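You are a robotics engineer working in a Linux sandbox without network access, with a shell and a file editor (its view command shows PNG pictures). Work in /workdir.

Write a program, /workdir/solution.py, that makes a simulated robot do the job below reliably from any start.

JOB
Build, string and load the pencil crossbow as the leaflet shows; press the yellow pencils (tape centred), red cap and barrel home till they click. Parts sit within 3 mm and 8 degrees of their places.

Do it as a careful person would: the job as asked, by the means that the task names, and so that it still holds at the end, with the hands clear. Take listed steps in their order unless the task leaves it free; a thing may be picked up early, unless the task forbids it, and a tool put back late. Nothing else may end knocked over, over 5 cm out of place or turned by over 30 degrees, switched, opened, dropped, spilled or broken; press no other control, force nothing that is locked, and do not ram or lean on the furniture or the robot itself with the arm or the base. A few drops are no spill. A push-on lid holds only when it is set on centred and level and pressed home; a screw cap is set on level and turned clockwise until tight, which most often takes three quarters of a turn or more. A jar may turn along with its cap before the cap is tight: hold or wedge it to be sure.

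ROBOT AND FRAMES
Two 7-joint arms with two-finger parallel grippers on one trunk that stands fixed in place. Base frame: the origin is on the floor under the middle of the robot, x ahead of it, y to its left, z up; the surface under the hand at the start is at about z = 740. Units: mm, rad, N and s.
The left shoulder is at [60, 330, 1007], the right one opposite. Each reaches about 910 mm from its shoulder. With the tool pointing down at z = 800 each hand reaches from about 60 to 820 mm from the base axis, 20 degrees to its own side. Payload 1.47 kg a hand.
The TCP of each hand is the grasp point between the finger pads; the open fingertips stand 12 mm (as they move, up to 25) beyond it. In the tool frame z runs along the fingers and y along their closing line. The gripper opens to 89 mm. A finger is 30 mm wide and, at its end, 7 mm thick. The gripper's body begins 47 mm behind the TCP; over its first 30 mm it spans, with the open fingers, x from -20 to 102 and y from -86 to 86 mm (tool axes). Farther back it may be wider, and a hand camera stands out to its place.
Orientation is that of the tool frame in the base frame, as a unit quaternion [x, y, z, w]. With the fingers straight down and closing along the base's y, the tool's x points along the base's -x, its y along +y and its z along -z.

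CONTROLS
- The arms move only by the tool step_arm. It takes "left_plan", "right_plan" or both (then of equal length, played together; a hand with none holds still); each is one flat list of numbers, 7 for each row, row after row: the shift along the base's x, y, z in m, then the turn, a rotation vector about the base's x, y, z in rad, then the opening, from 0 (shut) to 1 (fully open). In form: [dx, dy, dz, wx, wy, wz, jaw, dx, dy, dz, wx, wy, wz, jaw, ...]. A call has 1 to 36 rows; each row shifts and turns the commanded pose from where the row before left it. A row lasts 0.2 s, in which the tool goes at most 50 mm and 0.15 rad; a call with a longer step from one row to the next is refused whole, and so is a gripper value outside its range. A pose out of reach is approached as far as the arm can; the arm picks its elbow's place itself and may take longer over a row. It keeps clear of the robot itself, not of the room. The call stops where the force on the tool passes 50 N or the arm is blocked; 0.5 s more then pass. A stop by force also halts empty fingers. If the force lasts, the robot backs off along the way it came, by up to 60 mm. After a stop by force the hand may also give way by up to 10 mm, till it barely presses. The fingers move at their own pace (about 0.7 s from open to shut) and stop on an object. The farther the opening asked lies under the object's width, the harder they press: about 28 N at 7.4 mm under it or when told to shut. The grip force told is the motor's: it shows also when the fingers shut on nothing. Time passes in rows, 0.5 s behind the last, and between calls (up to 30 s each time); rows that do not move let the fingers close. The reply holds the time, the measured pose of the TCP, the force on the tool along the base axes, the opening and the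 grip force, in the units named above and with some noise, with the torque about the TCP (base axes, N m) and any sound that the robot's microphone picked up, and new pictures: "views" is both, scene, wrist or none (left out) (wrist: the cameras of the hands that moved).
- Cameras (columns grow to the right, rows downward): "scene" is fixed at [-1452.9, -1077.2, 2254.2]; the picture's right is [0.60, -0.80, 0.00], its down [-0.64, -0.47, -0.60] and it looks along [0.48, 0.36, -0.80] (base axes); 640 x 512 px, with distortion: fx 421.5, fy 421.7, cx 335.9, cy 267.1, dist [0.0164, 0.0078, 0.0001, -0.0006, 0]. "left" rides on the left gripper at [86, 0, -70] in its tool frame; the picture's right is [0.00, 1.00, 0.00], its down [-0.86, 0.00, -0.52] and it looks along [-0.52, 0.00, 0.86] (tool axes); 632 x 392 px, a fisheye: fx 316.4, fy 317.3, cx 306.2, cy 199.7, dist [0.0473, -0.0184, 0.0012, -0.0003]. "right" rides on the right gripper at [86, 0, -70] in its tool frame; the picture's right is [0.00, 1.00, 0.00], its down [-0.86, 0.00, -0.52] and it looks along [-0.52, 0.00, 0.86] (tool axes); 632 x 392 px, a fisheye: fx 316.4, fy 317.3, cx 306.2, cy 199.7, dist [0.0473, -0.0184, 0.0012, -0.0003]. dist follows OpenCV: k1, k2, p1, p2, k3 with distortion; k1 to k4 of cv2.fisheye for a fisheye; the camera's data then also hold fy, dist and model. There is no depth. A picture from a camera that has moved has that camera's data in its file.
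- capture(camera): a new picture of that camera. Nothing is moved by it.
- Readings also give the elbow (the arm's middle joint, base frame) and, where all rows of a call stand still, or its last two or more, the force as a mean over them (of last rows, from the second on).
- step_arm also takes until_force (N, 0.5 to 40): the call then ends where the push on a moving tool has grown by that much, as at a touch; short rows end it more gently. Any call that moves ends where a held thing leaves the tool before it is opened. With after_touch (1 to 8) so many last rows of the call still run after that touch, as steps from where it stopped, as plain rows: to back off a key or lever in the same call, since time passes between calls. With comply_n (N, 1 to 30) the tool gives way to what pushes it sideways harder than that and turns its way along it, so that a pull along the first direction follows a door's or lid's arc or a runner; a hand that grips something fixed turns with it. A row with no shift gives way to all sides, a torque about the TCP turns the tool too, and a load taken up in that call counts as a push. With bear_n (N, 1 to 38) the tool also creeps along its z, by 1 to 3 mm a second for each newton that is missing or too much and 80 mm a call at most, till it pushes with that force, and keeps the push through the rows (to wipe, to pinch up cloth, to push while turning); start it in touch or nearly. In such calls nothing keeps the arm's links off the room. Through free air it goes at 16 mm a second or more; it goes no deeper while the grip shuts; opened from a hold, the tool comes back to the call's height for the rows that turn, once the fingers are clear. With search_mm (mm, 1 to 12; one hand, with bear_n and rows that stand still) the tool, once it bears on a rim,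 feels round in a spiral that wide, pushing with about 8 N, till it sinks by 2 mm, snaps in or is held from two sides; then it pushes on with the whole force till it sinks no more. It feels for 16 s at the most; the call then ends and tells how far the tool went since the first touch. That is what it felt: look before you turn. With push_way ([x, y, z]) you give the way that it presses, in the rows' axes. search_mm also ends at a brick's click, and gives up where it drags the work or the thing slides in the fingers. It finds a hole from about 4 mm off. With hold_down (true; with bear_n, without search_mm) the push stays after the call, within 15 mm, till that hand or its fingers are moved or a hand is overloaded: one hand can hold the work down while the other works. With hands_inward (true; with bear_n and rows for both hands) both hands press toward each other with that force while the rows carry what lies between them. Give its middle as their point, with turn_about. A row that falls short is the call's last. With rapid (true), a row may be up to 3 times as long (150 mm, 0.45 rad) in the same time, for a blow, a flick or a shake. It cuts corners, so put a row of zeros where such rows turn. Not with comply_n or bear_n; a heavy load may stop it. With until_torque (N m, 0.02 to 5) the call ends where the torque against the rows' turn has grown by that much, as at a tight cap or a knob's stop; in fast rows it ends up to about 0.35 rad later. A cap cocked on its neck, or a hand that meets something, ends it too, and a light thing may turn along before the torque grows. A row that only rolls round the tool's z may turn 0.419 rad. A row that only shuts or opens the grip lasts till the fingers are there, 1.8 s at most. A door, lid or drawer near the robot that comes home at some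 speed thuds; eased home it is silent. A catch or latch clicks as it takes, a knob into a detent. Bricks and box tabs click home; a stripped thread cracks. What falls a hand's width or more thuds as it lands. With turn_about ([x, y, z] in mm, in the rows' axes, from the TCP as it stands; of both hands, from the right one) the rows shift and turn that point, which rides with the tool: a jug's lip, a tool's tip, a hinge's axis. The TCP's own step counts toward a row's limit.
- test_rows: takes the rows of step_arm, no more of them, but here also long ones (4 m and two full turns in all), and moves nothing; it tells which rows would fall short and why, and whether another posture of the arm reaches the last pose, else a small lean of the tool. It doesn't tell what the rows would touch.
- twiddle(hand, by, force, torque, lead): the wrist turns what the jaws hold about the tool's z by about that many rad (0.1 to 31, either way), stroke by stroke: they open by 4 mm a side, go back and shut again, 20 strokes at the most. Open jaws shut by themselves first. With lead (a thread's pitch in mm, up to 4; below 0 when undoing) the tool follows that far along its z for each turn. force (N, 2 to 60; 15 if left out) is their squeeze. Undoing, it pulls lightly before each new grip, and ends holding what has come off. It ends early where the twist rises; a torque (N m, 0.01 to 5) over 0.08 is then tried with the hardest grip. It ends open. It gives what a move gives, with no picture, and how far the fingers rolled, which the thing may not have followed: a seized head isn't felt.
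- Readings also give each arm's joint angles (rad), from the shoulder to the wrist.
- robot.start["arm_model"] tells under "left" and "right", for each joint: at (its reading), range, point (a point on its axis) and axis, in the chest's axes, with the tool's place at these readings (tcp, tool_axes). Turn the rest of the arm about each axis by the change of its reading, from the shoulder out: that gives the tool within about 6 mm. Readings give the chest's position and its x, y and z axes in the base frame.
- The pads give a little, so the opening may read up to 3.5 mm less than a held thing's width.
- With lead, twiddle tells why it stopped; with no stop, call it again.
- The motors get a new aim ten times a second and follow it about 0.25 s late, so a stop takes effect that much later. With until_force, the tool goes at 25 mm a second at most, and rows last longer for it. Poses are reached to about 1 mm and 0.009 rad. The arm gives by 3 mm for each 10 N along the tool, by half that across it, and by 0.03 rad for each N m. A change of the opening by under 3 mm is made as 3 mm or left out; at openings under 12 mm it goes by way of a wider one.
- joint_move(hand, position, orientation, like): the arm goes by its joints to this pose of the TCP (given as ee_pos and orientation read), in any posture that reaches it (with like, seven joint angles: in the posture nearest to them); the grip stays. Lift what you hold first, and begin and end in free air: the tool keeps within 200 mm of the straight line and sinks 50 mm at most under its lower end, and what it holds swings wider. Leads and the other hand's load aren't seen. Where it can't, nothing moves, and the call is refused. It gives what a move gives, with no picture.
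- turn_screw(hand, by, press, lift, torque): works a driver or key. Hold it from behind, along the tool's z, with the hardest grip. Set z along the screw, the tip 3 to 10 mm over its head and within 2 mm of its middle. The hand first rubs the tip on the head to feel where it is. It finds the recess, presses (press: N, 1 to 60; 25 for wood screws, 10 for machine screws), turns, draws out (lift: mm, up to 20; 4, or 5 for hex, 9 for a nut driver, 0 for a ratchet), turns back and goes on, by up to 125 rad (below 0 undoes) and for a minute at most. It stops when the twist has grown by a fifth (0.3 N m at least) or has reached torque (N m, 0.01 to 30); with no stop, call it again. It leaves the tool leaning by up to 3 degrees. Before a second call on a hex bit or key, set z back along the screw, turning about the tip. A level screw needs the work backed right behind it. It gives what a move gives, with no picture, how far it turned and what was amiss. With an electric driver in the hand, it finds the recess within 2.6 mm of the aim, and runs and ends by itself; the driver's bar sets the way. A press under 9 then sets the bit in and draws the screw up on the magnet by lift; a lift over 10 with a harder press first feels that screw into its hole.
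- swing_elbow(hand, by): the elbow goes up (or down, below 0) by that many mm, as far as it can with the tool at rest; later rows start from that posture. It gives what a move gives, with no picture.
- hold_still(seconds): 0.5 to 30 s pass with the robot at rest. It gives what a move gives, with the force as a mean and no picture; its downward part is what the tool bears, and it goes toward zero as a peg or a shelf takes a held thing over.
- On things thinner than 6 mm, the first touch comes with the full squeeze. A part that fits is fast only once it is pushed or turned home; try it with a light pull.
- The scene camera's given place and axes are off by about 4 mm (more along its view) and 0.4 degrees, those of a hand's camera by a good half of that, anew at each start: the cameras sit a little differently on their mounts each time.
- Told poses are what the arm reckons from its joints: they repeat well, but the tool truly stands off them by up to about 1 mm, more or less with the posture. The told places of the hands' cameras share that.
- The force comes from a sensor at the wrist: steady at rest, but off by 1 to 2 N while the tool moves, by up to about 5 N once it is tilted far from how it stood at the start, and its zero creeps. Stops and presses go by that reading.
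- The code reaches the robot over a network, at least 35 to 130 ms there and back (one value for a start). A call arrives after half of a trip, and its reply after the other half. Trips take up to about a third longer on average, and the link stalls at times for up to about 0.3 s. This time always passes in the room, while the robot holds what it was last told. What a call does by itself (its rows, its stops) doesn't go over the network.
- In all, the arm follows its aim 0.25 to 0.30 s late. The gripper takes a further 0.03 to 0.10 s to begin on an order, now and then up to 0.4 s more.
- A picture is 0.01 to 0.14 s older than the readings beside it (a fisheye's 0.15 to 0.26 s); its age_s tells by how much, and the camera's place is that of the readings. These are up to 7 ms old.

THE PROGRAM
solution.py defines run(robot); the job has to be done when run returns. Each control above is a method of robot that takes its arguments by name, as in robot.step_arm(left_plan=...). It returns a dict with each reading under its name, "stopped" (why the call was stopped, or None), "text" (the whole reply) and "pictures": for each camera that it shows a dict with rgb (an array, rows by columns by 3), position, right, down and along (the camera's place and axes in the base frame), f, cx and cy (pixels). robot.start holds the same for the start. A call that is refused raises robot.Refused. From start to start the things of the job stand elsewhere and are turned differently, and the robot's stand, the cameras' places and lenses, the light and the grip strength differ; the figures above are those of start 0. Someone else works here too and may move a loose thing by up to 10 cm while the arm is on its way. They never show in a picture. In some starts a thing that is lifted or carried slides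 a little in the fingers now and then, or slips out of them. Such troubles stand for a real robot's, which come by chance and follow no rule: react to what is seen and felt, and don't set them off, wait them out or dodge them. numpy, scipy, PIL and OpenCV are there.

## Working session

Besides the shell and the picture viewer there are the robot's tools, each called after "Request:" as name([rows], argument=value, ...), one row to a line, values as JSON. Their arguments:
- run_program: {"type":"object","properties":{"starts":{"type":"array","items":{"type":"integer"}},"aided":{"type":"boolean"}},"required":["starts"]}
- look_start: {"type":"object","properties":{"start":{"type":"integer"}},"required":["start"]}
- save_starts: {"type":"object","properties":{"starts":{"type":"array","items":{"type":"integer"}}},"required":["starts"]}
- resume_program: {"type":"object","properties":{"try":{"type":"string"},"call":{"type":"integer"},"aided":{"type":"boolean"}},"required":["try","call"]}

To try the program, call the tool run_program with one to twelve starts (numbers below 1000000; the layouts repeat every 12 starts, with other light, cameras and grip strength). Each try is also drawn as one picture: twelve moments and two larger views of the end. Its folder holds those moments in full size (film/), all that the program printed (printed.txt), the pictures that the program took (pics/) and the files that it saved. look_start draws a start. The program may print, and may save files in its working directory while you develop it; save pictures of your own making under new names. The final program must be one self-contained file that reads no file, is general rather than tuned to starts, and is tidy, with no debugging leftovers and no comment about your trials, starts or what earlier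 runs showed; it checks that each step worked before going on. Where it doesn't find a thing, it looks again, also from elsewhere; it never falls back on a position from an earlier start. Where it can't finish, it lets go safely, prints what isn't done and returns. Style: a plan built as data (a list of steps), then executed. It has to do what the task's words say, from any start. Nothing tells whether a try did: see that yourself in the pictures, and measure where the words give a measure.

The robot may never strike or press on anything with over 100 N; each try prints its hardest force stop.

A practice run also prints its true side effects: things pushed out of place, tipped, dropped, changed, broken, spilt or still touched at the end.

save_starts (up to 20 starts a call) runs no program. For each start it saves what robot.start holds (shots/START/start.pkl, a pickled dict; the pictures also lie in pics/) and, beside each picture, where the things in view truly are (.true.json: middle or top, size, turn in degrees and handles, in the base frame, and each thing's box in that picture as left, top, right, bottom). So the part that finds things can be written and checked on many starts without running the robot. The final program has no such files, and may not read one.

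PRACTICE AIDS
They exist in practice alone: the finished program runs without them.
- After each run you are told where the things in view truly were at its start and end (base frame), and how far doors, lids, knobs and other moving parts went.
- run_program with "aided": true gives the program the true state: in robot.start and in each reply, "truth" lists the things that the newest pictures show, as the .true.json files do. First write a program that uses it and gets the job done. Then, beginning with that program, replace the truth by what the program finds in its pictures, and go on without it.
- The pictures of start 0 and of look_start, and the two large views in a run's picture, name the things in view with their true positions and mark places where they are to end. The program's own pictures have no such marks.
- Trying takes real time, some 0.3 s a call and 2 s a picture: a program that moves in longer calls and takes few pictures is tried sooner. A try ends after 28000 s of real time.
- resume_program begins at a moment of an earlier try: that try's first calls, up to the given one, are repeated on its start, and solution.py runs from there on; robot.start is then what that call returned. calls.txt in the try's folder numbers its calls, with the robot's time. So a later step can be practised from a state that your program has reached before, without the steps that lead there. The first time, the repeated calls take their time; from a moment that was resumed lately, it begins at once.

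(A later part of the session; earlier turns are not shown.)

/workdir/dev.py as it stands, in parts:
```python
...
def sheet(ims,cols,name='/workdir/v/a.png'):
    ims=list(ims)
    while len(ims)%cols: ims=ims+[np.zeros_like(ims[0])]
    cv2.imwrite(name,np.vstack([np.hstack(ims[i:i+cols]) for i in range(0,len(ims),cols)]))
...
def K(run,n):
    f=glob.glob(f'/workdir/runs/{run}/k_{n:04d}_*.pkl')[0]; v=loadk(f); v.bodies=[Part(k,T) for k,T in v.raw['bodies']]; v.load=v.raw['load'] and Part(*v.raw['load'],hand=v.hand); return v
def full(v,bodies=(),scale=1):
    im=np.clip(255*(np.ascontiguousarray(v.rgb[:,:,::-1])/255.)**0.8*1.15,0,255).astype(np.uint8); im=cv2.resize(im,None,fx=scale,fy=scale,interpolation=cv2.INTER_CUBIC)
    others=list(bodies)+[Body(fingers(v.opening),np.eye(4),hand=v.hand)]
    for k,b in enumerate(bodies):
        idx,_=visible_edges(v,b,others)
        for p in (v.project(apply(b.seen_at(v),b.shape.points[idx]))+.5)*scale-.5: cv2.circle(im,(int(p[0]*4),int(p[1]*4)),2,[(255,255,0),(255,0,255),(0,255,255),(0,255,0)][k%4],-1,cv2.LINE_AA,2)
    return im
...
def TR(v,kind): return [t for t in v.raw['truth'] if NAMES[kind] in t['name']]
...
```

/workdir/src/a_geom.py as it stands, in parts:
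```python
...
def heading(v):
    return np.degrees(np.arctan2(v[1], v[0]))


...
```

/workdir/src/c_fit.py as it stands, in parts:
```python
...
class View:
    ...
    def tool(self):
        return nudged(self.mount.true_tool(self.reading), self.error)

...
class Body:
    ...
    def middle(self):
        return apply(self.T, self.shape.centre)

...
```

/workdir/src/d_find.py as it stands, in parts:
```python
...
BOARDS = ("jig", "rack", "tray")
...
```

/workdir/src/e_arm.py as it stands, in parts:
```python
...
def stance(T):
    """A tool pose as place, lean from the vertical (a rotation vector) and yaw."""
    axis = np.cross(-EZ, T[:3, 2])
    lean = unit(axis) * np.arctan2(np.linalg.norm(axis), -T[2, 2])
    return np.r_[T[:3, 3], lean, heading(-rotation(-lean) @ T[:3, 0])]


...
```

```bash
cd /workdir && sed -n 290,540p src/h_steps.py; cat dev.py lg.sh ed.py
```

```text
def stations(cell, name):
    """The poses of a part resting on its guides, before their ends, and where the hand leaves it."""
    thread = THREADS[SEATS[name][0]]
    return [out_from(goal(cell, name), thread, *at) for at in ((thread.rest, thread.rise), (thread.entry + 4, 0), (max(thread.stop, 0), 0))]


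def mount(cell, name, part, bring):
    """Takes a loose part, has it brought to the jig, and slides it onto its guides. Gives the arm that did it, and the part."""
    thread, poses = THREADS[part.kind], stations(cell, name)
    arm = fetch(cell, part, Seat(poses, thread.hands, 0, 0)).arm
    bring(arm, raised(poses[0], 9))
    if thread.sign > 0:
        hold_jig(cell, arm, [holding(arm, T) for T in [raised(poses[2], APPROACH)] + poses[1:]])
    enter(cell, arm, name, thread)
    part = let_go(cell, arm)
    free_jig(cell)
    return arm, part


def grip_on_guides(cell, name, part):
    """Grips a sleeve where it sits on its pencils, and has the jig held."""
    thread, T = THREADS[part.kind], goal(cell, name)
    part.T = out_from(T, thread, -misplacement(part, T)[0][0])
    poses = [part.T] + stations(cell, name)[1:]
    choice = choose(cell, part, [Seat(poses, thread.hands, 0, 0)], grips(part.kind, True), [np.eye(4)])
    if choice is None:
        raise Failure(f"the {name} can't be gripped where it sits")
    pick(cell, choice, lift=0)
    try:
        hold_jig(cell, choice.arm, [U @ choice.grip.tool for U in [raised(T, APPROACH)] + poses])
    except Failure:
        let_go(cell, choice.arm)
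        raise
    return choice.arm


def seated(cell, name, part):
    """Whether a sleeve is on its pencils. If so, it is slid into its place and counted as built in."""
    T, thread = goal(cell, name), THREADS[part.kind]
    if in_place(part, T):
        adopt(cell, name, part)
    elif engaged(part, T, thread):
        short = misplacement(part, T)[0][0] < 0
        arm = grip_on_guides(cell, name, part)
        slide(cell, arm, T, thread) if short else arm.move(holding(arm, T), mm=1, until_force=8)
        part = let_go(cell, arm)
        free_jig(cell)
        verify(cell, arm, name, part)
    return name in cell.built


def thread_on(cell, name):
    """Slides a band or the peg onto its pair of pencils while the other hand holds the jig."""
    kind = SEATS[name][0]
    part = cell.locate(kind, THREADS[kind].hands, goal(cell, name)[:3, 3])
    if not seated(cell, name, part):
        arm, part = mount(cell, name, part, lambda arm, T: cell.travel(arm, holding(arm, T)))
        verify(cell, arm, name, part)


def ready(cell, part, way):
    """Whether a tip stands where it was left, with its string leaving it that way."""
    left_there = cell.combed is not None and np.linalg.norm(part.middle() - cell.combed) < 15
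    return left_there and upright(part) and abs(wrap(string_way(part, twin(cell, part)) - way)) < 28


def straighten(cell, name):
    """Gets a tip to stand with its string running straight from its shut end. Gives that tip, or one that is on the bow."""
    for _ in range(4):
        part = cell.locate("tip", HANDS, goal(cell, name)[:3, 3] if cell.combed is None else cell.combed)
        if engaged(part, goal(cell, name), THREADS["tip"]):
            return part
        other = cell.locate("tip", HANDS, part.middle(), besides=part)
        if ready(cell, part, 172):
            return part
        comb(cell, take_anyhow(cell, [part, other]))
    raise Failure("the tips did not come to stand with their string straight")


def first_tip(cell, name):
    """Slides one tip onto the bow, and leaves the other standing on the jig."""
    def bring(arm, T):
        stand_twin(cell, arm, T, apply(cell.jig(), LANDING))
        carry_slowly(cell, arm, [pose(T[:3, :3], apply(cell.jig(), [-40, -95, 125])), T])

    part, cell.combed = straighten(cell, name), None
    if not seated(cell, name, part):
        arm, part = mount(cell, name, part, bring)
        verify(cell, arm, name, part)


def take_off(cell, name):
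    """Draws a tip off the bow again."""
    part = cell.built.pop(name)
    cell.loose.append(part)
    arm = grip_on_guides(cell, name, part)
    arm.move(holding(arm, stations(cell, name)[1]), mm=2, until_force=15)
    arm.lift(APPROACH, until_force=6)
    free_jig(cell)
    cell.combed = None
    empty_hands(cell)


def second_tip(cell, name):
    """Turns the waiting tip to face the first, and slides it onto the bow. Where it has fallen, the stringing begins anew."""
    for _ in range(4):
        if "right tip" not in cell.built:
            first_tip(cell, "right tip")
        part = cell.locate("tip", HANDS, goal(cell, name)[:3, 3])
        if seated(cell, name, part):
            return
        if ready(cell, part, 0):
            cell.combed = None
            arm, part = mount(cell, name, part, lambda arm, T: lead(cell, arm, (97,), 22, T))
            return verify(cell, arm, name, part)
        arm = upright(part) and take_by_pin(cell, part, twin(cell, part))
        set_waiting(cell, arm) if arm else take_off(cell, "right tip")
    raise Failure("the second tip did not come to face the first")


def string_shows(cell, view):
    """How clearly the string stands out from the red cap, on the straight line from tip to tip."""
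    line = np.linspace(*[apply(cell.built[name].T, RING) for name in ("right tip", "left tip")], 85)[37:48]
    across = np.arange(-5, 5.1, 0.25)[:, None, None] * cell.jig()[:3, 0]
    red = sample(colour_map(view, "red"), view.project(line + across)).mean(1)
    log("      string", red[::2].round(1))
    return min(red[:8].max(), red[-8:].max()) - red[8:-8].min()


def check_string(cell, name):
    """Looks whether the string runs straight. If it is caught somewhere, the second tip comes off to be put on anew."""
    if name not in cell.built:
        second_tip(cell, name)
    middle = apply(cell.jig(), [0, 0, 72])
    for _ in range(3):
        views = cell.inspect(cell.handiest(middle, ("right",)), middle, CHECK_VIEWS)
        if not cell.refit("jig", views):
            raise Failure("the jig is not where it was")
        if max(string_shows(cell, view) for view in views) > 0.25:
            return
        cell.misses += 1
    take_off(cell, name)
    raise Failure("the string does not run straight")


def load(cell, name):
    """Slides the dart's shaft into the barrel, and pushes its head home."""
    thread = THREADS["dart"]
    part = cell.locate("dart", HANDS, goal(cell, name)[:3, 3])
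    if not engaged(part, goal(cell, name), thread):
        part = mount(cell, name, part, lambda arm, T: cell.travel(arm, holding(arm, T)))[1]
    distance = max(misplacement(part, goal(cell, name))[0][0], 1)
    verify(cell, shove(cell, part, goal(cell, name), distance), name, part)


def confirm(cell, name):
    """Looks at a part once more, and puts it right if later work has moved it."""
    if name not in cell.built:
        return {"right tip": first_tip, "left tip": second_tip}.get(name, thread_on)(cell, name)
    part = cell.built.pop(name)
    cell.loose.append(part)
    verify(cell, cell.handiest(part.middle(), ("right",)), name, part)


PLAN = [
    (lay, "saddle"),
    (lay, "first yellow pencil"), (press, "first yellow pencil"),
    (lay, "second yellow pencil"), (press, "second yellow pencil"),
    (lay, "first green pencil"), (lay, "second green pencil"),
    (lay, "cap"), (press, "cap"),
    (thread_on, "right band"), (thread_on, "left band"),
    (thread_on, "peg"),
    (straighten, "right tip"),
    (lay, "barrel"), (press, "barrel"),
    (first_tip, "right tip"), (second_tip, "left tip"), (check_string, "left tip"),
    (load, "dart"),
    (confirm, "right band"), (confirm, "left band"), (confirm, "right tip"), (confirm, "left tip"), (confirm, "peg"),
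]
ATTEMPTS = 7


# ---------------------------------------------------------------- carrying out the plan

def put_away(cell, arm):
    """Sets the load down where it can be taken again."""
    if arm.load.kind == "tip":
        return comb(cell, arm) if twin(cell, arm.load) in cell.loose else set_waiting(cell, arm)
    R = arm.tool() @ arm.load.T
    poses = [resting_on(arm.load.kind, turn(EZ, yaw) @ R, place) for place in free_places(cell, arm.load)
             for yaw in (0, 45, -45, 90, -90, 135, -135, 180)]
    poses = [T for T in poses if arm.chain.posture(holding(arm, T)) is not None] or poses
    set_down(cell, arm, max(poses, key=lambda T: round(cell.room(arm, holding(arm, raised(T, 6)), arm.width + RELEASE, 5, arm.load))))


def empty_hands(cell):
    """Lets go of the jig, and sets down what a hand still holds: at worst, on whatever is under it."""
    free_jig(cell)
    for arm in cell.arms.values():
        try:
            cell.check_load(arm)
            if arm.load:
                arm.lift(25, until_force=6)
                put_away(cell, arm)
        except Failure:
            if arm.load:
                arm.move(raised(arm.tool(), TABLE + fingertip(arm.width) - arm.tool()[2, 3]), mm=4, until_force=2)
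                let_go(cell, arm)


def perform(cell, action, name):
    """Tries a step until it has worked. Gives the last trouble if it never did."""
    trouble = None
    for cell.attempt in range(ATTEMPTS):
        try:
            log("STEP", action.__name__, name, cell.attempt, cell.rig.reply["clock"])
            empty_hands(cell)
            if not cell.surveys or cell.attempt in (3, 5) or "jig" in str(trouble):
                cell.survey()
            action(cell, name)
            return None
        except (Failure, cell.rig.robot.Refused) as failure:
            log("FAILURE", failure, WHERE())
            trouble = failure
    return trouble


def stand_back(cell):
    for finish in (empty_hands, lambda c: c.park(c.arms["left"]), lambda c: c.park(c.arms["right"])):
        try:
            finish(cell)
        except (Failure, cell.rig.robot.Refused) as failure:
            print("While standing back:", failure)


def run(robot):
    cell = Cell(robot, [kind for kind, _ in SEATS.values()])
    for number, (action, name) in enumerate(PLAN):
        trouble = perform(cell, action, name)
        if trouble:
            print(f"Stopped because {trouble}. Not done:", "; ".join(f"{a.__name__} {n}" for a, n in PLAN[number:]))
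            break
    else:
        print("The crossbow is built, strung and loaded.")
    stand_back(cell)
import sys,glob,os,pickle,json,inspect,time
import numpy as np
np.set_printoptions(suppress=True,precision=2,linewidth=170)
for _f in sorted(glob.glob('/workdir/src/*.py')):
    exec(compile(open(_f).read(),_f,'exec'),globals())
from scipy.optimize import least_squares
def ld(f): return np.load(f,allow_pickle=True).item()
def defaults(f): return {k:v.default for k,v in inspect.signature(f).parameters.items()}
def crop(view,P,half,size=400,bodies=(),gain=1.15,label=None,fing=True):
    P=np.array(P,float); C=view.camera(); o=C[:3,3]; z=P-o; D=np.linalg.norm(z); z/=D
    x=-C[:3,0]; x=unit(x-z*(x@z)); y=np.cross(z,x)
    g=(np.arange(size)-(size-1)/2)/(size/2)*half
    u,v=np.meshgrid(g,g); m=view.project(P+u[...,None]*x+v[...,None]*y).astype(np.float32)
    im=cv2.remap(np.ascontiguousarray(view.rgb[:,:,::-1]),m[...,0],m[...,1],cv2.INTER_CUBIC)
    im=np.clip(255*(im/255.)**0.8*gain,0,255).astype(np.uint8)
    others=list(bodies)+([Body(fingers(view.opening),np.eye(4),hand=view.hand)] if fing else [])
    for k,b in enumerate(bodies):
        if b.seen_at(view) is None: continue
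        idx,_=visible_edges(view,b,others); d=apply(b.seen_at(view),b.shape.points[idx])-o; d=d*(D/(d@z))[:,None]
        for p in np.stack([d@x,d@y],-1)/half*(size/2)+(size-1)/2:
            if abs(p).max()<5000: cv2.circle(im,(int(p[0]*4),int(p[1]*4)),4,[(255,255,0),(255,0,255),(0,255,255),(0,255,0)][k%4],-1,cv2.LINE_AA,2)
    if label is not None: cv2.putText(im,str(label),(5,18),0,0.55,(0,0,255),2)
    return im
def sheet(ims,cols,name='/workdir/v/a.png'):
    ims=list(ims)
    while len(ims)%cols: ims=ims+[np.zeros_like(ims[0])]
    cv2.imwrite(name,np.vstack([np.hstack(ims[i:i+cols]) for i in range(0,len(ims),cols)]))
def fitdims(fn,par,free,groups,reaches=(3,2,1.5),spacing=1,screens=(),wprior=0.3):
    """groups: list of (body, views); the body's shape is replaced"""
    par=dict(par)
    for reach in reaches:
        sh=Shape(fn(**par),spacing); obs=[]
        for b,vs in groups:
            b.shape=sh
            for v in vs:
                m=measure(v,b,[b]+list(screens)+list(getattr(b,'screens',[])),reach)
                if m: obs.append((groups.index((b,vs)),v,sh.source[m[0]],m[1],m[2],m[4]*m[5]))
        G=len(groups); N=len(obs)
        def res(x):
            p=dict(par); p.update(zip(free,x[6*G+3*N:])); V=np.vstack(fn(**p)); out=[]
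            for i,(gi,v,s,u,n,q) in enumerate(obs):
                b=groups[gi][0]; T=b.seen_at(v)@nudged(np.eye(4),x[6*gi:6*gi+6]*[1,1,1,.03,.03,.03]*(b.spread is not None))
                a,c=V[s[:,0].astype(int)],V[s[:,1].astype(int)]
                out.append(((v.project(apply(T,a+(c-a)*s[:,2:])+x[6*G+3*i:6*G+3*i+3]*(b.hand is None))-u)*n).sum(1)*np.sqrt(q))
            return np.r_[np.concatenate(out),x[:6*G]*.05,x[6*G:6*G+3*N]*2,wprior*(x[6*G+3*N:]-x0[6*G+3*N:])]
        x0=np.r_[np.zeros(6*G+3*N),[par[k] for k in free]]
        r=least_squares(res,x0,loss='cauchy',f_scale=max(.4,reach/5),max_nfev=10); x=r.x
        for gi,(b,vs) in enumerate(groups): b.T=b.T@nudged(np.eye(4),x[6*gi:6*gi+6]*[1,1,1,.03,.03,.03]*(b.spread is not None))
        par.update(zip(free,x[6*G+3*N:]))
    print(fn.__name__,'med',np.median(np.abs(r.fun)).round(3),{k:round(float(v),2) for k,v in par.items()})
    for b,vs in groups: b.shape=Shape(fn(**par),spacing)
    return par
def loadk(f,mounts=None):
    d=pickle.load(open(f,'rb')); v=View.__new__(View)
    mounts={} if mounts is None else mounts
    if d['hand'] not in mounts:
        m=Mount.__new__(Mount); m.told=d['told']; m.error=d['merr'].copy(); m.wood=d.get('wood',np.array([.03,-.25])); mounts[d['hand']]=m
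    v.mount=mounts[d['hand']]
    for k in ('hand','rgb','focal','middle','dist','reading','error','opening'): setattr(v,k,d[k])
    v.size=np.array(v.rgb.shape[1::-1]); v.maps={}; v.raw=d; v.tag=f[:-4].split('_')[-1]; v.file=f
    return v
def loadrun(d,pat='*'):
    m={}; return [loadk(f,m) for f in sorted(glob.glob(f'/workdir/runs/{d}/k_*_{pat}.pkl'))]
def truth(s):
    th={}
    for f in glob.glob(f'/workdir/shots/{s%12}/pics/*.true.json'):
        for t in json.load(open(f))['things']: th[(t['name'],tuple(t['centre']))]=t
    return list(th.values())
def load008(s):
    vs=loadrun(f'008_start{s}')
    for h in HANDS: learn_wood([v for v in vs if v.hand==h and v.tag=='survey'])
    return vs
def tpose(t): return shift(*t['centre'])@turn(EZ,t['yaw'] or 0)
NAMES={'saddle':'cross saddle','cap':'cross cap','tip':'string tip','band':'wound band','peg':'banded clothes peg','yellow':'taped pencil','green':'stock pencil','barrel':'short barrel','dart':'eraser-tipped dart'}
def loadcal(s):
    al=load008(s); c=pickle.load(open(f'/workdir/v/cal{s}.pkl','rb'))
    for v in al: v.mount.error=c['err'][v.hand]
    return al,[Body(SHAPES[k],T) for k,T in zip(('jig','rack','tray','leaflet'),c['T'])]
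def rel(A,B):
    d=twist_between(np.eye(4),inverse(A)@B); return np.r_[d[:3],np.degrees(d[3:])]
def log(*a): print(*a) if VERB else None
VERB=0
def K(run,n):
    f=glob.glob(f'/workdir/runs/{run}/k_{n:04d}_*.pkl')[0]; v=loadk(f); v.bodies=[Part(k,T) for k,T in v.raw['bodies']]; v.load=v.raw['load'] and Part(*v.raw['load'],hand=v.hand); return v
def full(v,bodies=(),scale=1):
    im=np.clip(255*(np.ascontiguousarray(v.rgb[:,:,::-1])/255.)**0.8*1.15,0,255).astype(np.uint8); im=cv2.resize(im,None,fx=scale,fy=scale,interpolation=cv2.INTER_CUBIC)
    others=list(bodies)+[Body(fingers(v.opening),np.eye(4),hand=v.hand)]
    for k,b in enumerate(bodies):
        idx,_=visible_edges(v,b,others)
        for p in (v.project(apply(b.seen_at(v),b.shape.points[idx]))+.5)*scale-.5: cv2.circle(im,(int(p[0]*4),int(p[1]*4)),2,[(255,255,0),(255,0,255),(0,255,255),(0,255,0)][k%4],-1,cv2.LINE_AA,2)
    return im
def held(v,half=30,size=330,over=True):
    return crop(v,apply(v.tool(),[0,0,fingertip(v.opening)-5]),half,size,[v.load] if over and v.load else [])
def KS(run,a,b,tag='*'):
    ns=[int(f.split('/k_')[1][:4]) for f in sorted(glob.glob(f'/workdir/runs/{run}/k_*_{tag}.pkl'))]
    vs=[K(run,n) for n in ns if a<=n<=b]; m={}
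    for v in vs: v.mount=m.setdefault(v.hand,v.mount)
    return vs
def TR(v,kind): return [t for t in v.raw['truth'] if NAMES[kind] in t['name']]
def TRUTH(p): return ''
#!/bin/bash
# lg.sh run_start [from [to]] : condensed log
awk -v a=${2:-0} -v b=${3:-99999} '($1+0>=a && $1+0<=b) || $1!~/^[0-9]+$/' /workdir/runs/$1/log.txt | grep -v -E "${SKIP:- sight | fit | refit | moved | slide |CHECKPOINT}" | sed -E 's/ +/ /g; s/\[ /[/g; s/ \]/]/g' | cut -c1-${W:-190}
def sub(f,a,b,n=1):
    import glob
    f=glob.glob(f'/workdir/src/{f}*.py')[0]; s=open(f).read()
    assert s.count(a)>=1,(f,a)
    assert n==0 or s.count(a)==n,(f,a,s.count(a))
    open(f,'w').write(s.replace(a,b))
def block(f,start,end,new):
    import glob
    f=glob.glob(f'/workdir/src/{f}*.py')[0]; s=open(f).read()
    i=s.index(start); j=s.index(end,i+1) if end else len(s)
    open(f,'w').write(s[:i]+new+s[j:])
```

```bash
cd /workdir && cp -r src bak/src_e && ls runs | tail -30 && ./lg.sh 024_start115 600 900 | head -150
```

```text
017_start0
018_start0
019_start0
020_start0
020_start3
020_start6
021_start0
022_start0
023_start12
023_start13
023_start14
023_start15
023_start16
023_start17
023_start18
023_start19
023_start20
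023_start21
023_start22
023_start23
024_start108
024_start109
024_start110
024_start111
024_start112
024_start113
024_start115
024_start116
024_start117
024_start118
 635 verify peg [0.09 -0.72 -0.3 0.11 1.27 0.16] [0.69, 0.7] ERR [0.23 -0.2 0.01] true yaw -87.0 tilt 0
 635 STEP straighten right tip 0 763.1
 646 studied tip [546.78 50.76 748.09] tilt 135.7 yaw -126.2 0.85 ERR [-0.22 -0.24 0.09] true yaw -37.0 tilt 135
 655 studied tip [563. 81.03 752.98] tilt 90.2 yaw -174.9 0.77 ERR [1. 0.03 0.98] true yaw 5.0 tilt 90
 655 choose tip 12520 3204 547 18 right cost 2.64 w 23 open 30.0 drop 0.0 tip [8.84 0. -5.3] lean 1>1 yaw -126>-126 seatcost 0.0
 655 choose tip 12520 4108 46 26 right cost 1.28 w 23 open 30.0 drop 0.0 tip [0. 7. -0.] lean 5>5 yaw 95>95 seatcost 0.0
 664 last look [0.23 0.02 0.44 0.07 -0.03 0.04] 0.68 0.77
 669 picked [0.09 0.16 0.43 0.02 0.03 -0.05] opening 19.9 width 23 force [-0.8 0.1 0.7]
 681 stood [5.45 0. 13.93] 0 0 0.85 ERR [73.41 -48.74 -5.07] true yaw 16.0 tilt 5
 684 # 872.5 {'stopped': 'stopped in row 3 (right hand): the force on the tool passed its limit at 51 N (the readings are from after the stop); the commanded pose is now the measured one'}
 686 # 874.7 {'stopped': 'stopped in row 2 (right hand): the force on the tool passed its limit at 50 N (the readings are from after the stop); the commanded pose is now the measured one'}
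 688 lowered [-0.39 -9.92 -0.05 -0.15 0.32 0.49] touch
 709 studied tip [374.25 -78.17 760.59] tilt 89.8 yaw -94.5 0.73 ERR [0.25 -0.17 0.59] true yaw -49.0 tilt 90
 727 studied tip [355.06 -51.55 763.58] tilt 0.0 yaw 122.4 0.72 ERR [0.06 -0.55 0.58] true yaw 32.0 tilt 0
 727 choose tip 12520 5141 1543 104 left cost 2.48 w 13.4 open 24.4 drop 0.0 tip [5.52 -3.97 0.] lean 8>8 yaw -94>-94 seatcost 0.0
 727 choose tip 12520 4312 30 3 left cost 0.80 w 23 open 34.0 drop 0.0 tip [0. 0. -5.5] lean 0>0 yaw 122>122 seatcost 0.0
 736 last look [-0.35 -0.35 -0. 0.02 -0.02 -0.01] 0.75 0.72
 743 picked [0.05 0.22 -0.02 -0.3 0.17 0.08] opening 23.2 width 23 force [-0.6 -0.2 1.3]
 755 stood [5.45 0. 13.93] 0 0 0.77 ERR [36.71 -6.84 -89.07] true yaw 43.0 tilt 48
 760 # 1026.6 {'stopped': 'stopped in row 2 (left hand): the force on the tool passed its limit at 58 N (the readings are from after the stop); the commanded pose is now the measured one'}
 762 lowered [-1.26 0.7 4.88 -0.12 0.46 -0.26] touch
 787 studied tip [364.47 -64.92 763.45] tilt 0.0 yaw 131.1 0.78 ERR [0.47 0.08 0.45] true yaw 41.0 tilt 0
 796 studied tip [329.6 -76.74 764.71] tilt 8.4 yaw 114.7 0.73 ERR [-0.4 0.26 -0.29] true yaw 24.0 tilt 9
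 796 choose tip 12520 4304 77 3 left cost 1.00 w 23 open 34.0 drop 0.0 tip [0. 0. -5.5] lean 0>0 yaw 41>41 seatcost 0.0
 796 choose tip 12520 4308 235 20 left cost 1.55 w 23 open 34.0 drop 0.0 tip [0. 0. -2.5] lean 8>8 yaw -155>-155 seatcost 0.0
 805 last look [-0.49 -0.49 -0. -0.07 -0.02 0.] 0.8 0.75
 812 picked [-0.71 -0.28 -1.25 -0.04 0.11 -0.02] opening 22.7 width 23 force [-1.4 0.5 3.6]
 824 stood [5.45 0. 13.93] 0 0 0.73 ERR [30.45 -60.2 -28.07] true yaw 96.0 tilt 109
 830 # 1148.2 {'stopped': 'stopped in row 2 (left hand): the force on the tool passed its limit at 52 N (the readings are from after the stop); the commanded pose is now the measured one'}
 831 lowered [-2.84 0.72 18.25 0. -0. -0.15] touch
 856 studied tip [341.19 -84.17 762.5] tilt 84.0 yaw 104.3 0.86 ERR [-2.81 13.83 2.5] true yaw 14.0 tilt 96
 865 studied tip [333.55 -57.63 760.71] tilt 90.2 yaw 175.8 0.81 ERR [0.55 -0.63 0.71] true yaw -54.0 tilt 90
 865 choose tip 12520 5131 1 1 right cost 0.84 w 23 open 34.0 drop 0.0 tip [0. 6.94 0.91] lean 2>2 yaw -76>-76 seatcost 0.0
 865 choose tip 12520 5115 62 10 left cost 1.19 w 23 open 34.0 drop 0.0 tip [0. -7. 3.] lean 0>0 yaw 86>86 seatcost 0.0
 871 last look [0.22 0.04 -0.37 -0.04 0.03 0.06] 0.71 0.74
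 878 picked [0.46 0.42 -1.02 -0.15 0.07 0.02] opening 18.5 width 23 force [0.8 1.1 3.4]
 890 stood [5.45 0. 13.93] 0 0 0.81 ERR [-28.2 -7.71 -52.07] true yaw -139.0 tilt 4
 897 lowered [-1.09 -10.4 -1.38 0.43 0.07 0.2] touch
 899 FAILURE the tips did not come to stand with their string straight straighten
 899 STEP straighten right tip 1 1281.6
```

```bash
cd /workdir && ls runs/024_start115 | grep k_ | sed -n 55,140p | tr '\n' ' '; python - <<'E'
from dev import *
v=K('024_start115',669)
for t in v.raw['truth']: print(t)
E
```

```text
k_0323_study.pkl k_0326_study.pkl k_0330_lastlook.pkl k_0342_sightload.pkl k_0354_verify.pkl k_0357_verify.pkl k_0374_verify.pkl k_0377_verify.pkl k_0385_study.pkl k_0388_study.pkl k_0391_study.pkl k_0397_lastlook.pkl k_0416_sightload.pkl k_0450_finishslide.pkl k_0461_verify.pkl k_0464_verify.pkl k_0469_study.pkl k_0472_study.pkl k_0475_study.pkl k_0479_lastlook.pkl k_0497_sightload.pkl k_0531_finishslide.pkl k_0546_verify.pkl k_0549_verify.pkl k_0554_study.pkl k_0557_study.pkl k_0560_study.pkl k_0569_lastlook.pkl k_0588_sightload.pkl k_0621_finishslide.pkl k_0632_verify.pkl k_0635_verify.pkl k_0640_study.pkl k_0643_study.pkl k_0646_study.pkl k_0649_study.pkl k_0652_study.pkl k_0655_study.pkl k_0664_lastlook.pkl k_0678_comb.pkl k_0681_comb.pkl k_0694_study.pkl k_0697_study.pkl k_0700_study.pkl k_0703_study.pkl k_0706_study.pkl k_0709_study.pkl k_0712_study.pkl k_0715_study.pkl k_0718_study.pkl k_0721_study.pkl k_0724_study.pkl k_0727_study.pkl k_0736_lastlook.pkl k_0752_comb.pkl k_0755_comb.pkl k_0772_study.pkl k_0775_study.pkl k_0778_study.pkl k_0781_study.pkl k_0784_study.pkl k_0787_study.pkl k_0790_study.pkl k_0793_study.pkl k_0796_study.pkl k_0805_lastlook.pkl k_0821_comb.pkl k_0824_comb.pkl k_0841_study.pkl k_0844_study.pkl k_0847_study.pkl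 k_0850_study.pkl k_0853_study.pkl k_0856_study.pkl k_0859_study.pkl k_0862_study.pkl k_0865_study.pkl k_0871_lastlook.pkl k_0887_comb.pkl k_0890_comb.pkl k_0903_study.pkl k_0906_study.pkl k_0909_study.pkl k_0912_study.pkl k_0915_study.pkl k_0918_study.pkl Traceback (most recent call last):
  File "<stdin>", line 2, in <module>
  File "/workdir/dev.py", line 84, in K
    f=glob.glob(f'/workdir/runs/{run}/k_{n:04d}_*.pkl')[0]; v=loadk(f); v.bodies=[Part(k,T) for k,T in v.raw['bodies']]; v.load=v.raw['load'] and Part(*v.raw['load'],hand=v.hand); return v
      ~~~~~~~~~~~~~~~~~~~~~~~~~~~~~~~~~~~~~~~~~~~~~~~~~^^^
IndexError: list index out of range
```

```bash
cd /workdir && python - <<'E'
from dev import *
vs=[K('024_start115',n) for n in (655,664,678,681,694,752)]
for v in vs:
    print(v.file[-18:],[(t['centre'],t.get('yaw'),t.get('tilt')) for t in TR(v,'tip')], stance(v.tool()))
print([(b.kind,b.middle(),heading(b.T[:3,0])) for b in vs[0].bodies if b.kind in BOARDS])
sheet([full(v,[b for b in v.bodies if b.kind in BOARDS]) for v in vs],2)
E
```

```text
5/k_0655_study.pkl [([562.0, 81.0, 752.0], 5.0, 90), ([547.0, 51.0, 748.0], -37.0, 135)] [578.28  70.88 807.46  -0.    -0.     0.   150.13]
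_0664_lastlook.pkl [([562.0, 81.0, 752.0], 5.0, 90), ([547.0, 51.0, 748.0], -37.0, 135)] [566.72  87.92 806.12   0.     0.09  -0.    95.31]
15/k_0678_comb.pkl [([464.0, -48.0, 880.0], -13.0, 92), ([442.0, -42.0, 767.0], 14.0, 6)] [464.72 -40.58 897.82  -0.01   0.09   0.    95.27]
15/k_0681_comb.pkl [([367.0, -56.0, 881.0], -13.0, 92), ([356.0, -42.0, 768.0], 16.0, 5)] [367.32 -47.98 898.92  -0.01   0.09   0.    95.28]
5/k_0694_study.pkl [([374.0, -78.0, 760.0], -49.0, 90), ([355.0, -51.0, 763.0], 32.0, 0)] [347.42 -55.38 831.52   0.     0.    -0.    95.25]
15/k_0752_comb.pkl [([476.0, -30.0, 853.0], 45.0, 47), ([447.0, -34.0, 868.0], 33.0, 0)] [447.58 -34.62 880.96  -0.01   0.     0.   122.42]
[('jig', array([440.8 , 182.9 , 773.85]), np.float64(-87.3341751448776)), ('rack', array([439.69, 474.98, 753.26]), np.float64(-96.52914561375306)), ('tray', array([423.96, -90.74, 749.7 ]), np.float64(-91.98819653852208))]
```

View /workdir/v/a.png

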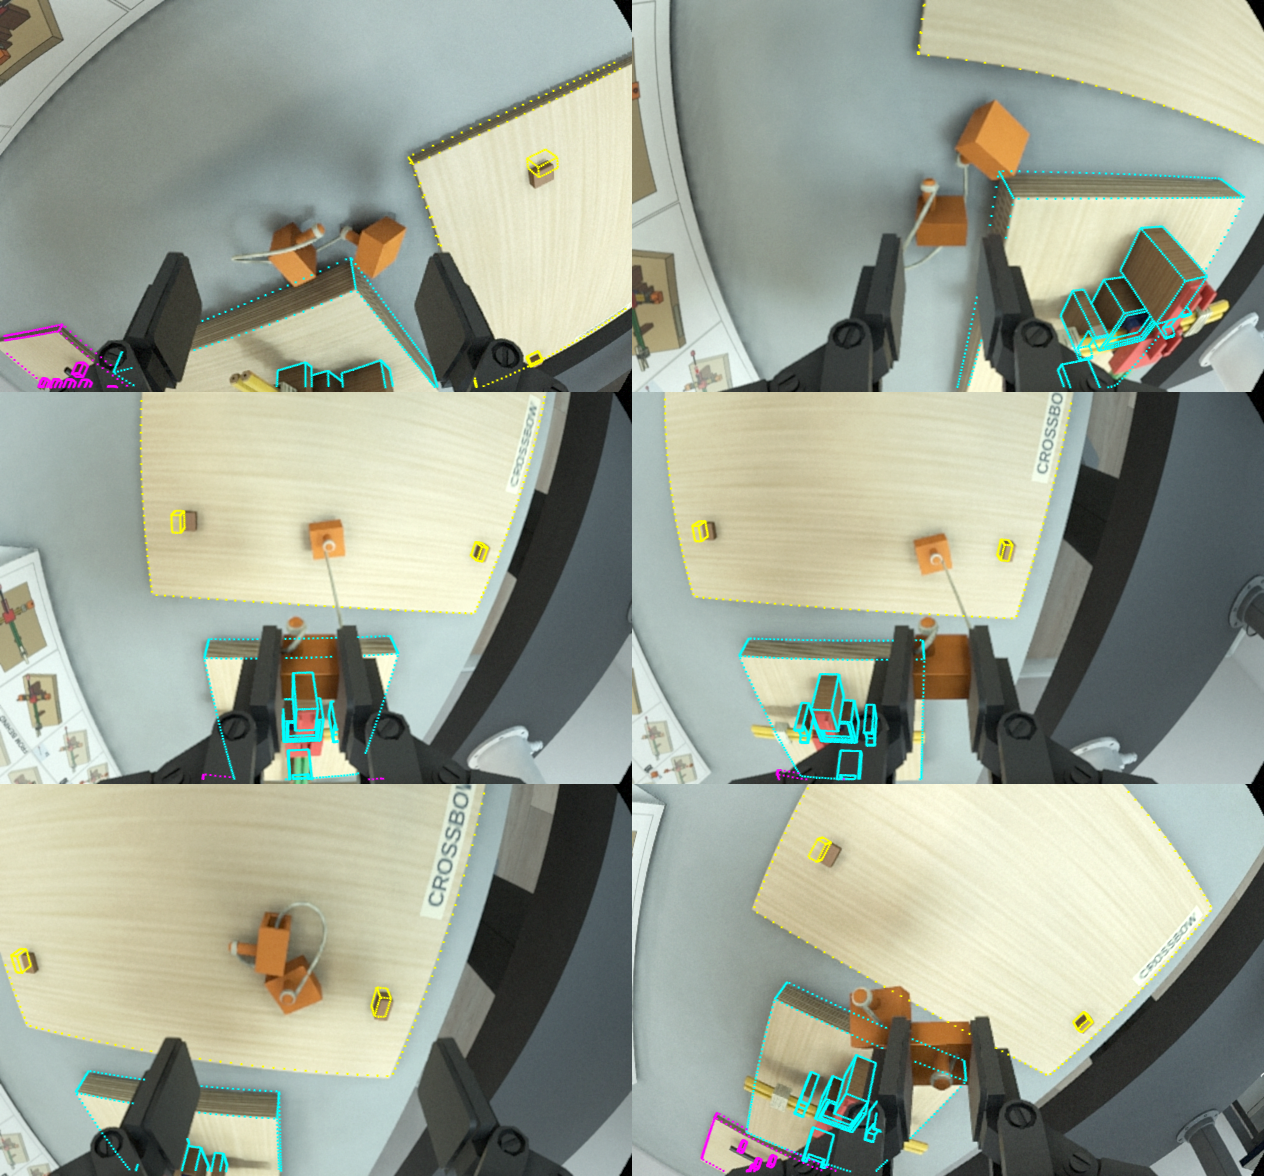

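```bash
cd /workdir && for s in 108 109 110 111 112 113 116 117 118; do echo "=== $s"; grep -E "FAILURE|GAVE" runs/024_start$s/log.txt | head -8 | cut -c1-150; done; du -sh runs; df -h . | tail -1; ls runs/023_start12 | head -20
```

```text
=== 108
 345 FAILURE the cap slipped out of the fingers lay>travel><genexpr>>glide><genexpr>>follow>check_load
 487 FAILURE no cap was found lay>locate
 653 FAILURE no cap was found lay>locate
 828 FAILURE no cap was found lay>locate
=== 109
 164 FAILURE the first yellow pencil is not in its place lay>verify
 247 FAILURE the second yellow pencil is not in its place lay>verify
 270 FAILURE the fingers did not get hold of the yellow lay>fetch>pick
 281 FAILURE no hand can get there lay>shove>upright_hand
 322 FAILURE no hand can get there lay>shove>upright_hand
=== 110
 339 FAILURE the cap slipped out of the fingers lay>travel><genexpr>>glide><genexpr>>follow>check_load
 817 FAILURE the barrel is not in its place lay>verify
 866 FAILURE the barrel can't be gripped as it lies lay>fetch>restage
 878 FAILURE the barrel can't be gripped as it lies lay>fetch>restage
1056 FAILURE no barrel was found lay>locate
=== 111
 751 FAILURE the barrel is not in its place lay>verify
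 897 FAILURE the right hand found no way to its aim lay>locate>study>inspect>travel
 924 FAILURE the right hand found no way to its aim lay>locate>study>inspect>travel
1021 FAILURE the right hand found no way to its aim lay>locate>study>inspect>travel
=== 112
 399 FAILURE the band is not where it was thread_on>mount>fetch>pick>last_look
 787 FAILURE the barrel is not in its place lay>verify
 932 FAILURE the right hand found no way to its aim lay>locate>study>inspect>travel
 959 FAILURE the right hand found no way to its aim lay>locate>study>inspect>travel
1127 FAILURE the barrel can't be gripped as it lies lay>fetch>restage
=== 113
 291 FAILURE the green is not where it was lay>fetch>pick>last_look
 786 FAILURE the barrel is not in its place lay>verify
1162 FAILURE the left band is not in its place confirm>verify
1204 FAILURE the fingers did not get hold of the band confirm>thread_on>mount>fetch>restage>pick
1306 FAILURE the left hand found no way to its aim confirm>thread_on>locate>study>inspect>travel
=== 116
1131 FAILURE the dart is not in its place load>verify
1161 FAILURE the dart is not in its place load>verify
1198 FAILURE the left band is not in its place confirm>verify
1225 FAILURE the band slipped out of the fingers confirm>thread_on>mount>fetch>restage>set_down>travel><genexpr>>glide><genexpr>>follow>check_load
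1269 FAILURE the jig was not found confirm>thread_on>locate>survey>find_furniture
=== 117
  78 FAILURE the jig was not made out survey>calibrate
 236 FAILURE the first yellow pencil is not in its place lay>verify
 456 FAILURE no hand can get there press>upright_hand
 456 FAILURE no hand can get there press>upright_hand
 456 FAILURE no hand can get there press>upright_hand
 490 FAILURE no hand can get there press>upright_hand
=== 118
 252 FAILURE the green is not where it was lay>fetch>pick>last_look
 297 FAILURE the green is not where it was lay>fetch>pick>last_look
 308 FAILURE the green is not where it was lay>fetch>pick>last_look
 331 FAILURE the green does not sit in the fingers as it should lay>sight_load
 872 FAILURE the barrel slipped out of the fingers lay>travel><genexpr>>glide><genexpr>>follow>check_load
 920 FAILURE the barrel can't be gripped as it lies lay>fetch>restage
 926 FAILURE the barrel can't be gripped as it lies lay>fetch>restage
 967 FAILURE the barrel can't be gripped as it lies lay>fetch>restage
4.1G	runs
/dev/vda        252G  5.7G   76G   7% /
k_0007_survey.pkl
k_0010_survey.pkl
k_0014_survey.pkl
k_0017_survey.pkl
k_0024_survey.pkl
k_0027_survey.pkl
k_0030_survey.pkl
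k_0033_survey.pkl
k_0037_calibrate.pkl
k_0040_calibrate.pkl
k_0044_calibrate.pkl
k_0049_calibrate.pkl
k_0054_calibrate.pkl
k_0062_calibrate.pkl
k_0065_calibrate.pkl
k_0069_calibrate.pkl
k_0074_calibrate.pkl
k_0079_calibrate.pkl
log.txt
pics
```

```bash
cd /workdir && SKIP='XXX' ./lg.sh 024_start110 170 260 | head -90
```

```text
 177 pressed 12 [0.13 0.08 -0.33 0. -0.01 0.03] [0.1 0. 1.1] 0
 178 # 227.7 {'heard': 'snap'}
 178 pressed 19 [-0.76 0.32 -0.13 0.32 -0.01 -0.05] [-1.3 0.4 2.8] 1
 186 refit jig 0.8 1345
 186 moved jig [0.57 0.18 -0. -0. 0. -0.03]
 186 verify first yellow pencil [0.17 -0.1 0.16 0. 0.1 0.57] [0.76, 0.76] ERR [0.08 -0.31 -0.24] true yaw -92.0 tilt 0
 186 CHECKPOINT 3 cpu 35 rss 257 18:32
 186 STEP lay second yellow pencil 0 234.2
 193 refit rack 0.72 1178
 193 moved rack [0.01 0.11 0. -0. 0. -0.]
 193 sight yellow 0.97 [473.71 389.06 759.]
 193 fit yellow [473.49 389.13 764.34] tilt 0 [0.73 0.6 1.33]
 193 studied yellow [473.69 389.05 765.25] tilt 0.1 yaw 7.6 0.73 ERR [-0.31 0.05 0.25] true yaw -83.0 tilt 0
 193 choose yellow 2688 1618 306 147 left cost 2.36 w 8 open 19 drop 8.0 tip [-72. 0. -3.] lean 0>0 yaw -172>177 seatcost 0.0
 197 last look [0.42 0.03 -0. -0.01 -0.02 -0.05] 0.65 0.73
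 204 picked [0.14 -0.02 -0.48 0.02 -0.45 0.03] opening 8.1 width 8 force [0.4 -0.1 -0.1]
 209 refit jig 0.77 528
 209 moved jig [-0.62 -0.12 -0. 0. 0. 0.06]
 209 in hand [0.28 0.07 -0.05 -0.01 -0.04 -0.02] 0.59 slid [0.81 0.12 -7.85 0.01 5.67 -0.01] 0.58 ERR [0.01 -0.27 -0.33] true yaw -92.0 tilt 2
 215 lowered [-0.09 -0.31 -0.84 -0.13 -0.27 -0.22] None
 224 refit jig 0.83 1437
 224 moved jig [-0.2 -0.04 -0. 0. 0. -0.]
 224 verify second yellow pencil [-0.83 0.14 0.15 0. 0.06 0.32] [0.69, 0.69] ERR [-0.67 0.19 -0.25] true yaw -92.0 tilt 0
 224 CHECKPOINT 4 cpu 41 rss 262 18:33
 224 STEP press second yellow pencil 0 280.6
 235 # 298.1 {'heard': 'snap'}
 235 pressed 19 [-0.14 -1.05 -0.73 0.01 0.66 0.31] [-0.8 0.2 3.6] 1
 243 refit jig 0.82 1435
 243 moved jig [-0.23 0.78 -0. 0. 0. -0.06]
 243 verify second yellow pencil [-0.07 0.07 0.34 0. -0.12 0.42] [0.75, 0.75] ERR [-0.13 0.29 -0.05] true yaw -92.0 tilt 0
 243 CHECKPOINT 5 cpu 41 rss 262 18:34
 243 STEP lay first green pencil 0 304.6
 250 refit rack 0.75 1190
 250 moved rack [-0.08 -0.14 0. -0. 0. -0.06]
 250 sight green 0.89 [489.05 270.83 759.]
 250 sight green 0.45 [519.05 246.83 815.]
 250 fit green [489.27 269.97 764.27] tilt 0 [0.81 0.74 1.55]
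 250 studied green [489.49 270.07 765.69] tilt 0.0 yaw 7.6 0.82 ERR [0.49 0.07 0.69] true yaw 7.0 tilt 0
 250 choose green 1920 1596 1 1 left cost 0.18 w 8 open 19 drop 0.0 tip [15. 0. -5.] lean 0>0 yaw -172>87 seatcost 0.0
 254 last look [0.41 -0.15 -0. -0. -0.02 -0.01] 0.65 0.82
```

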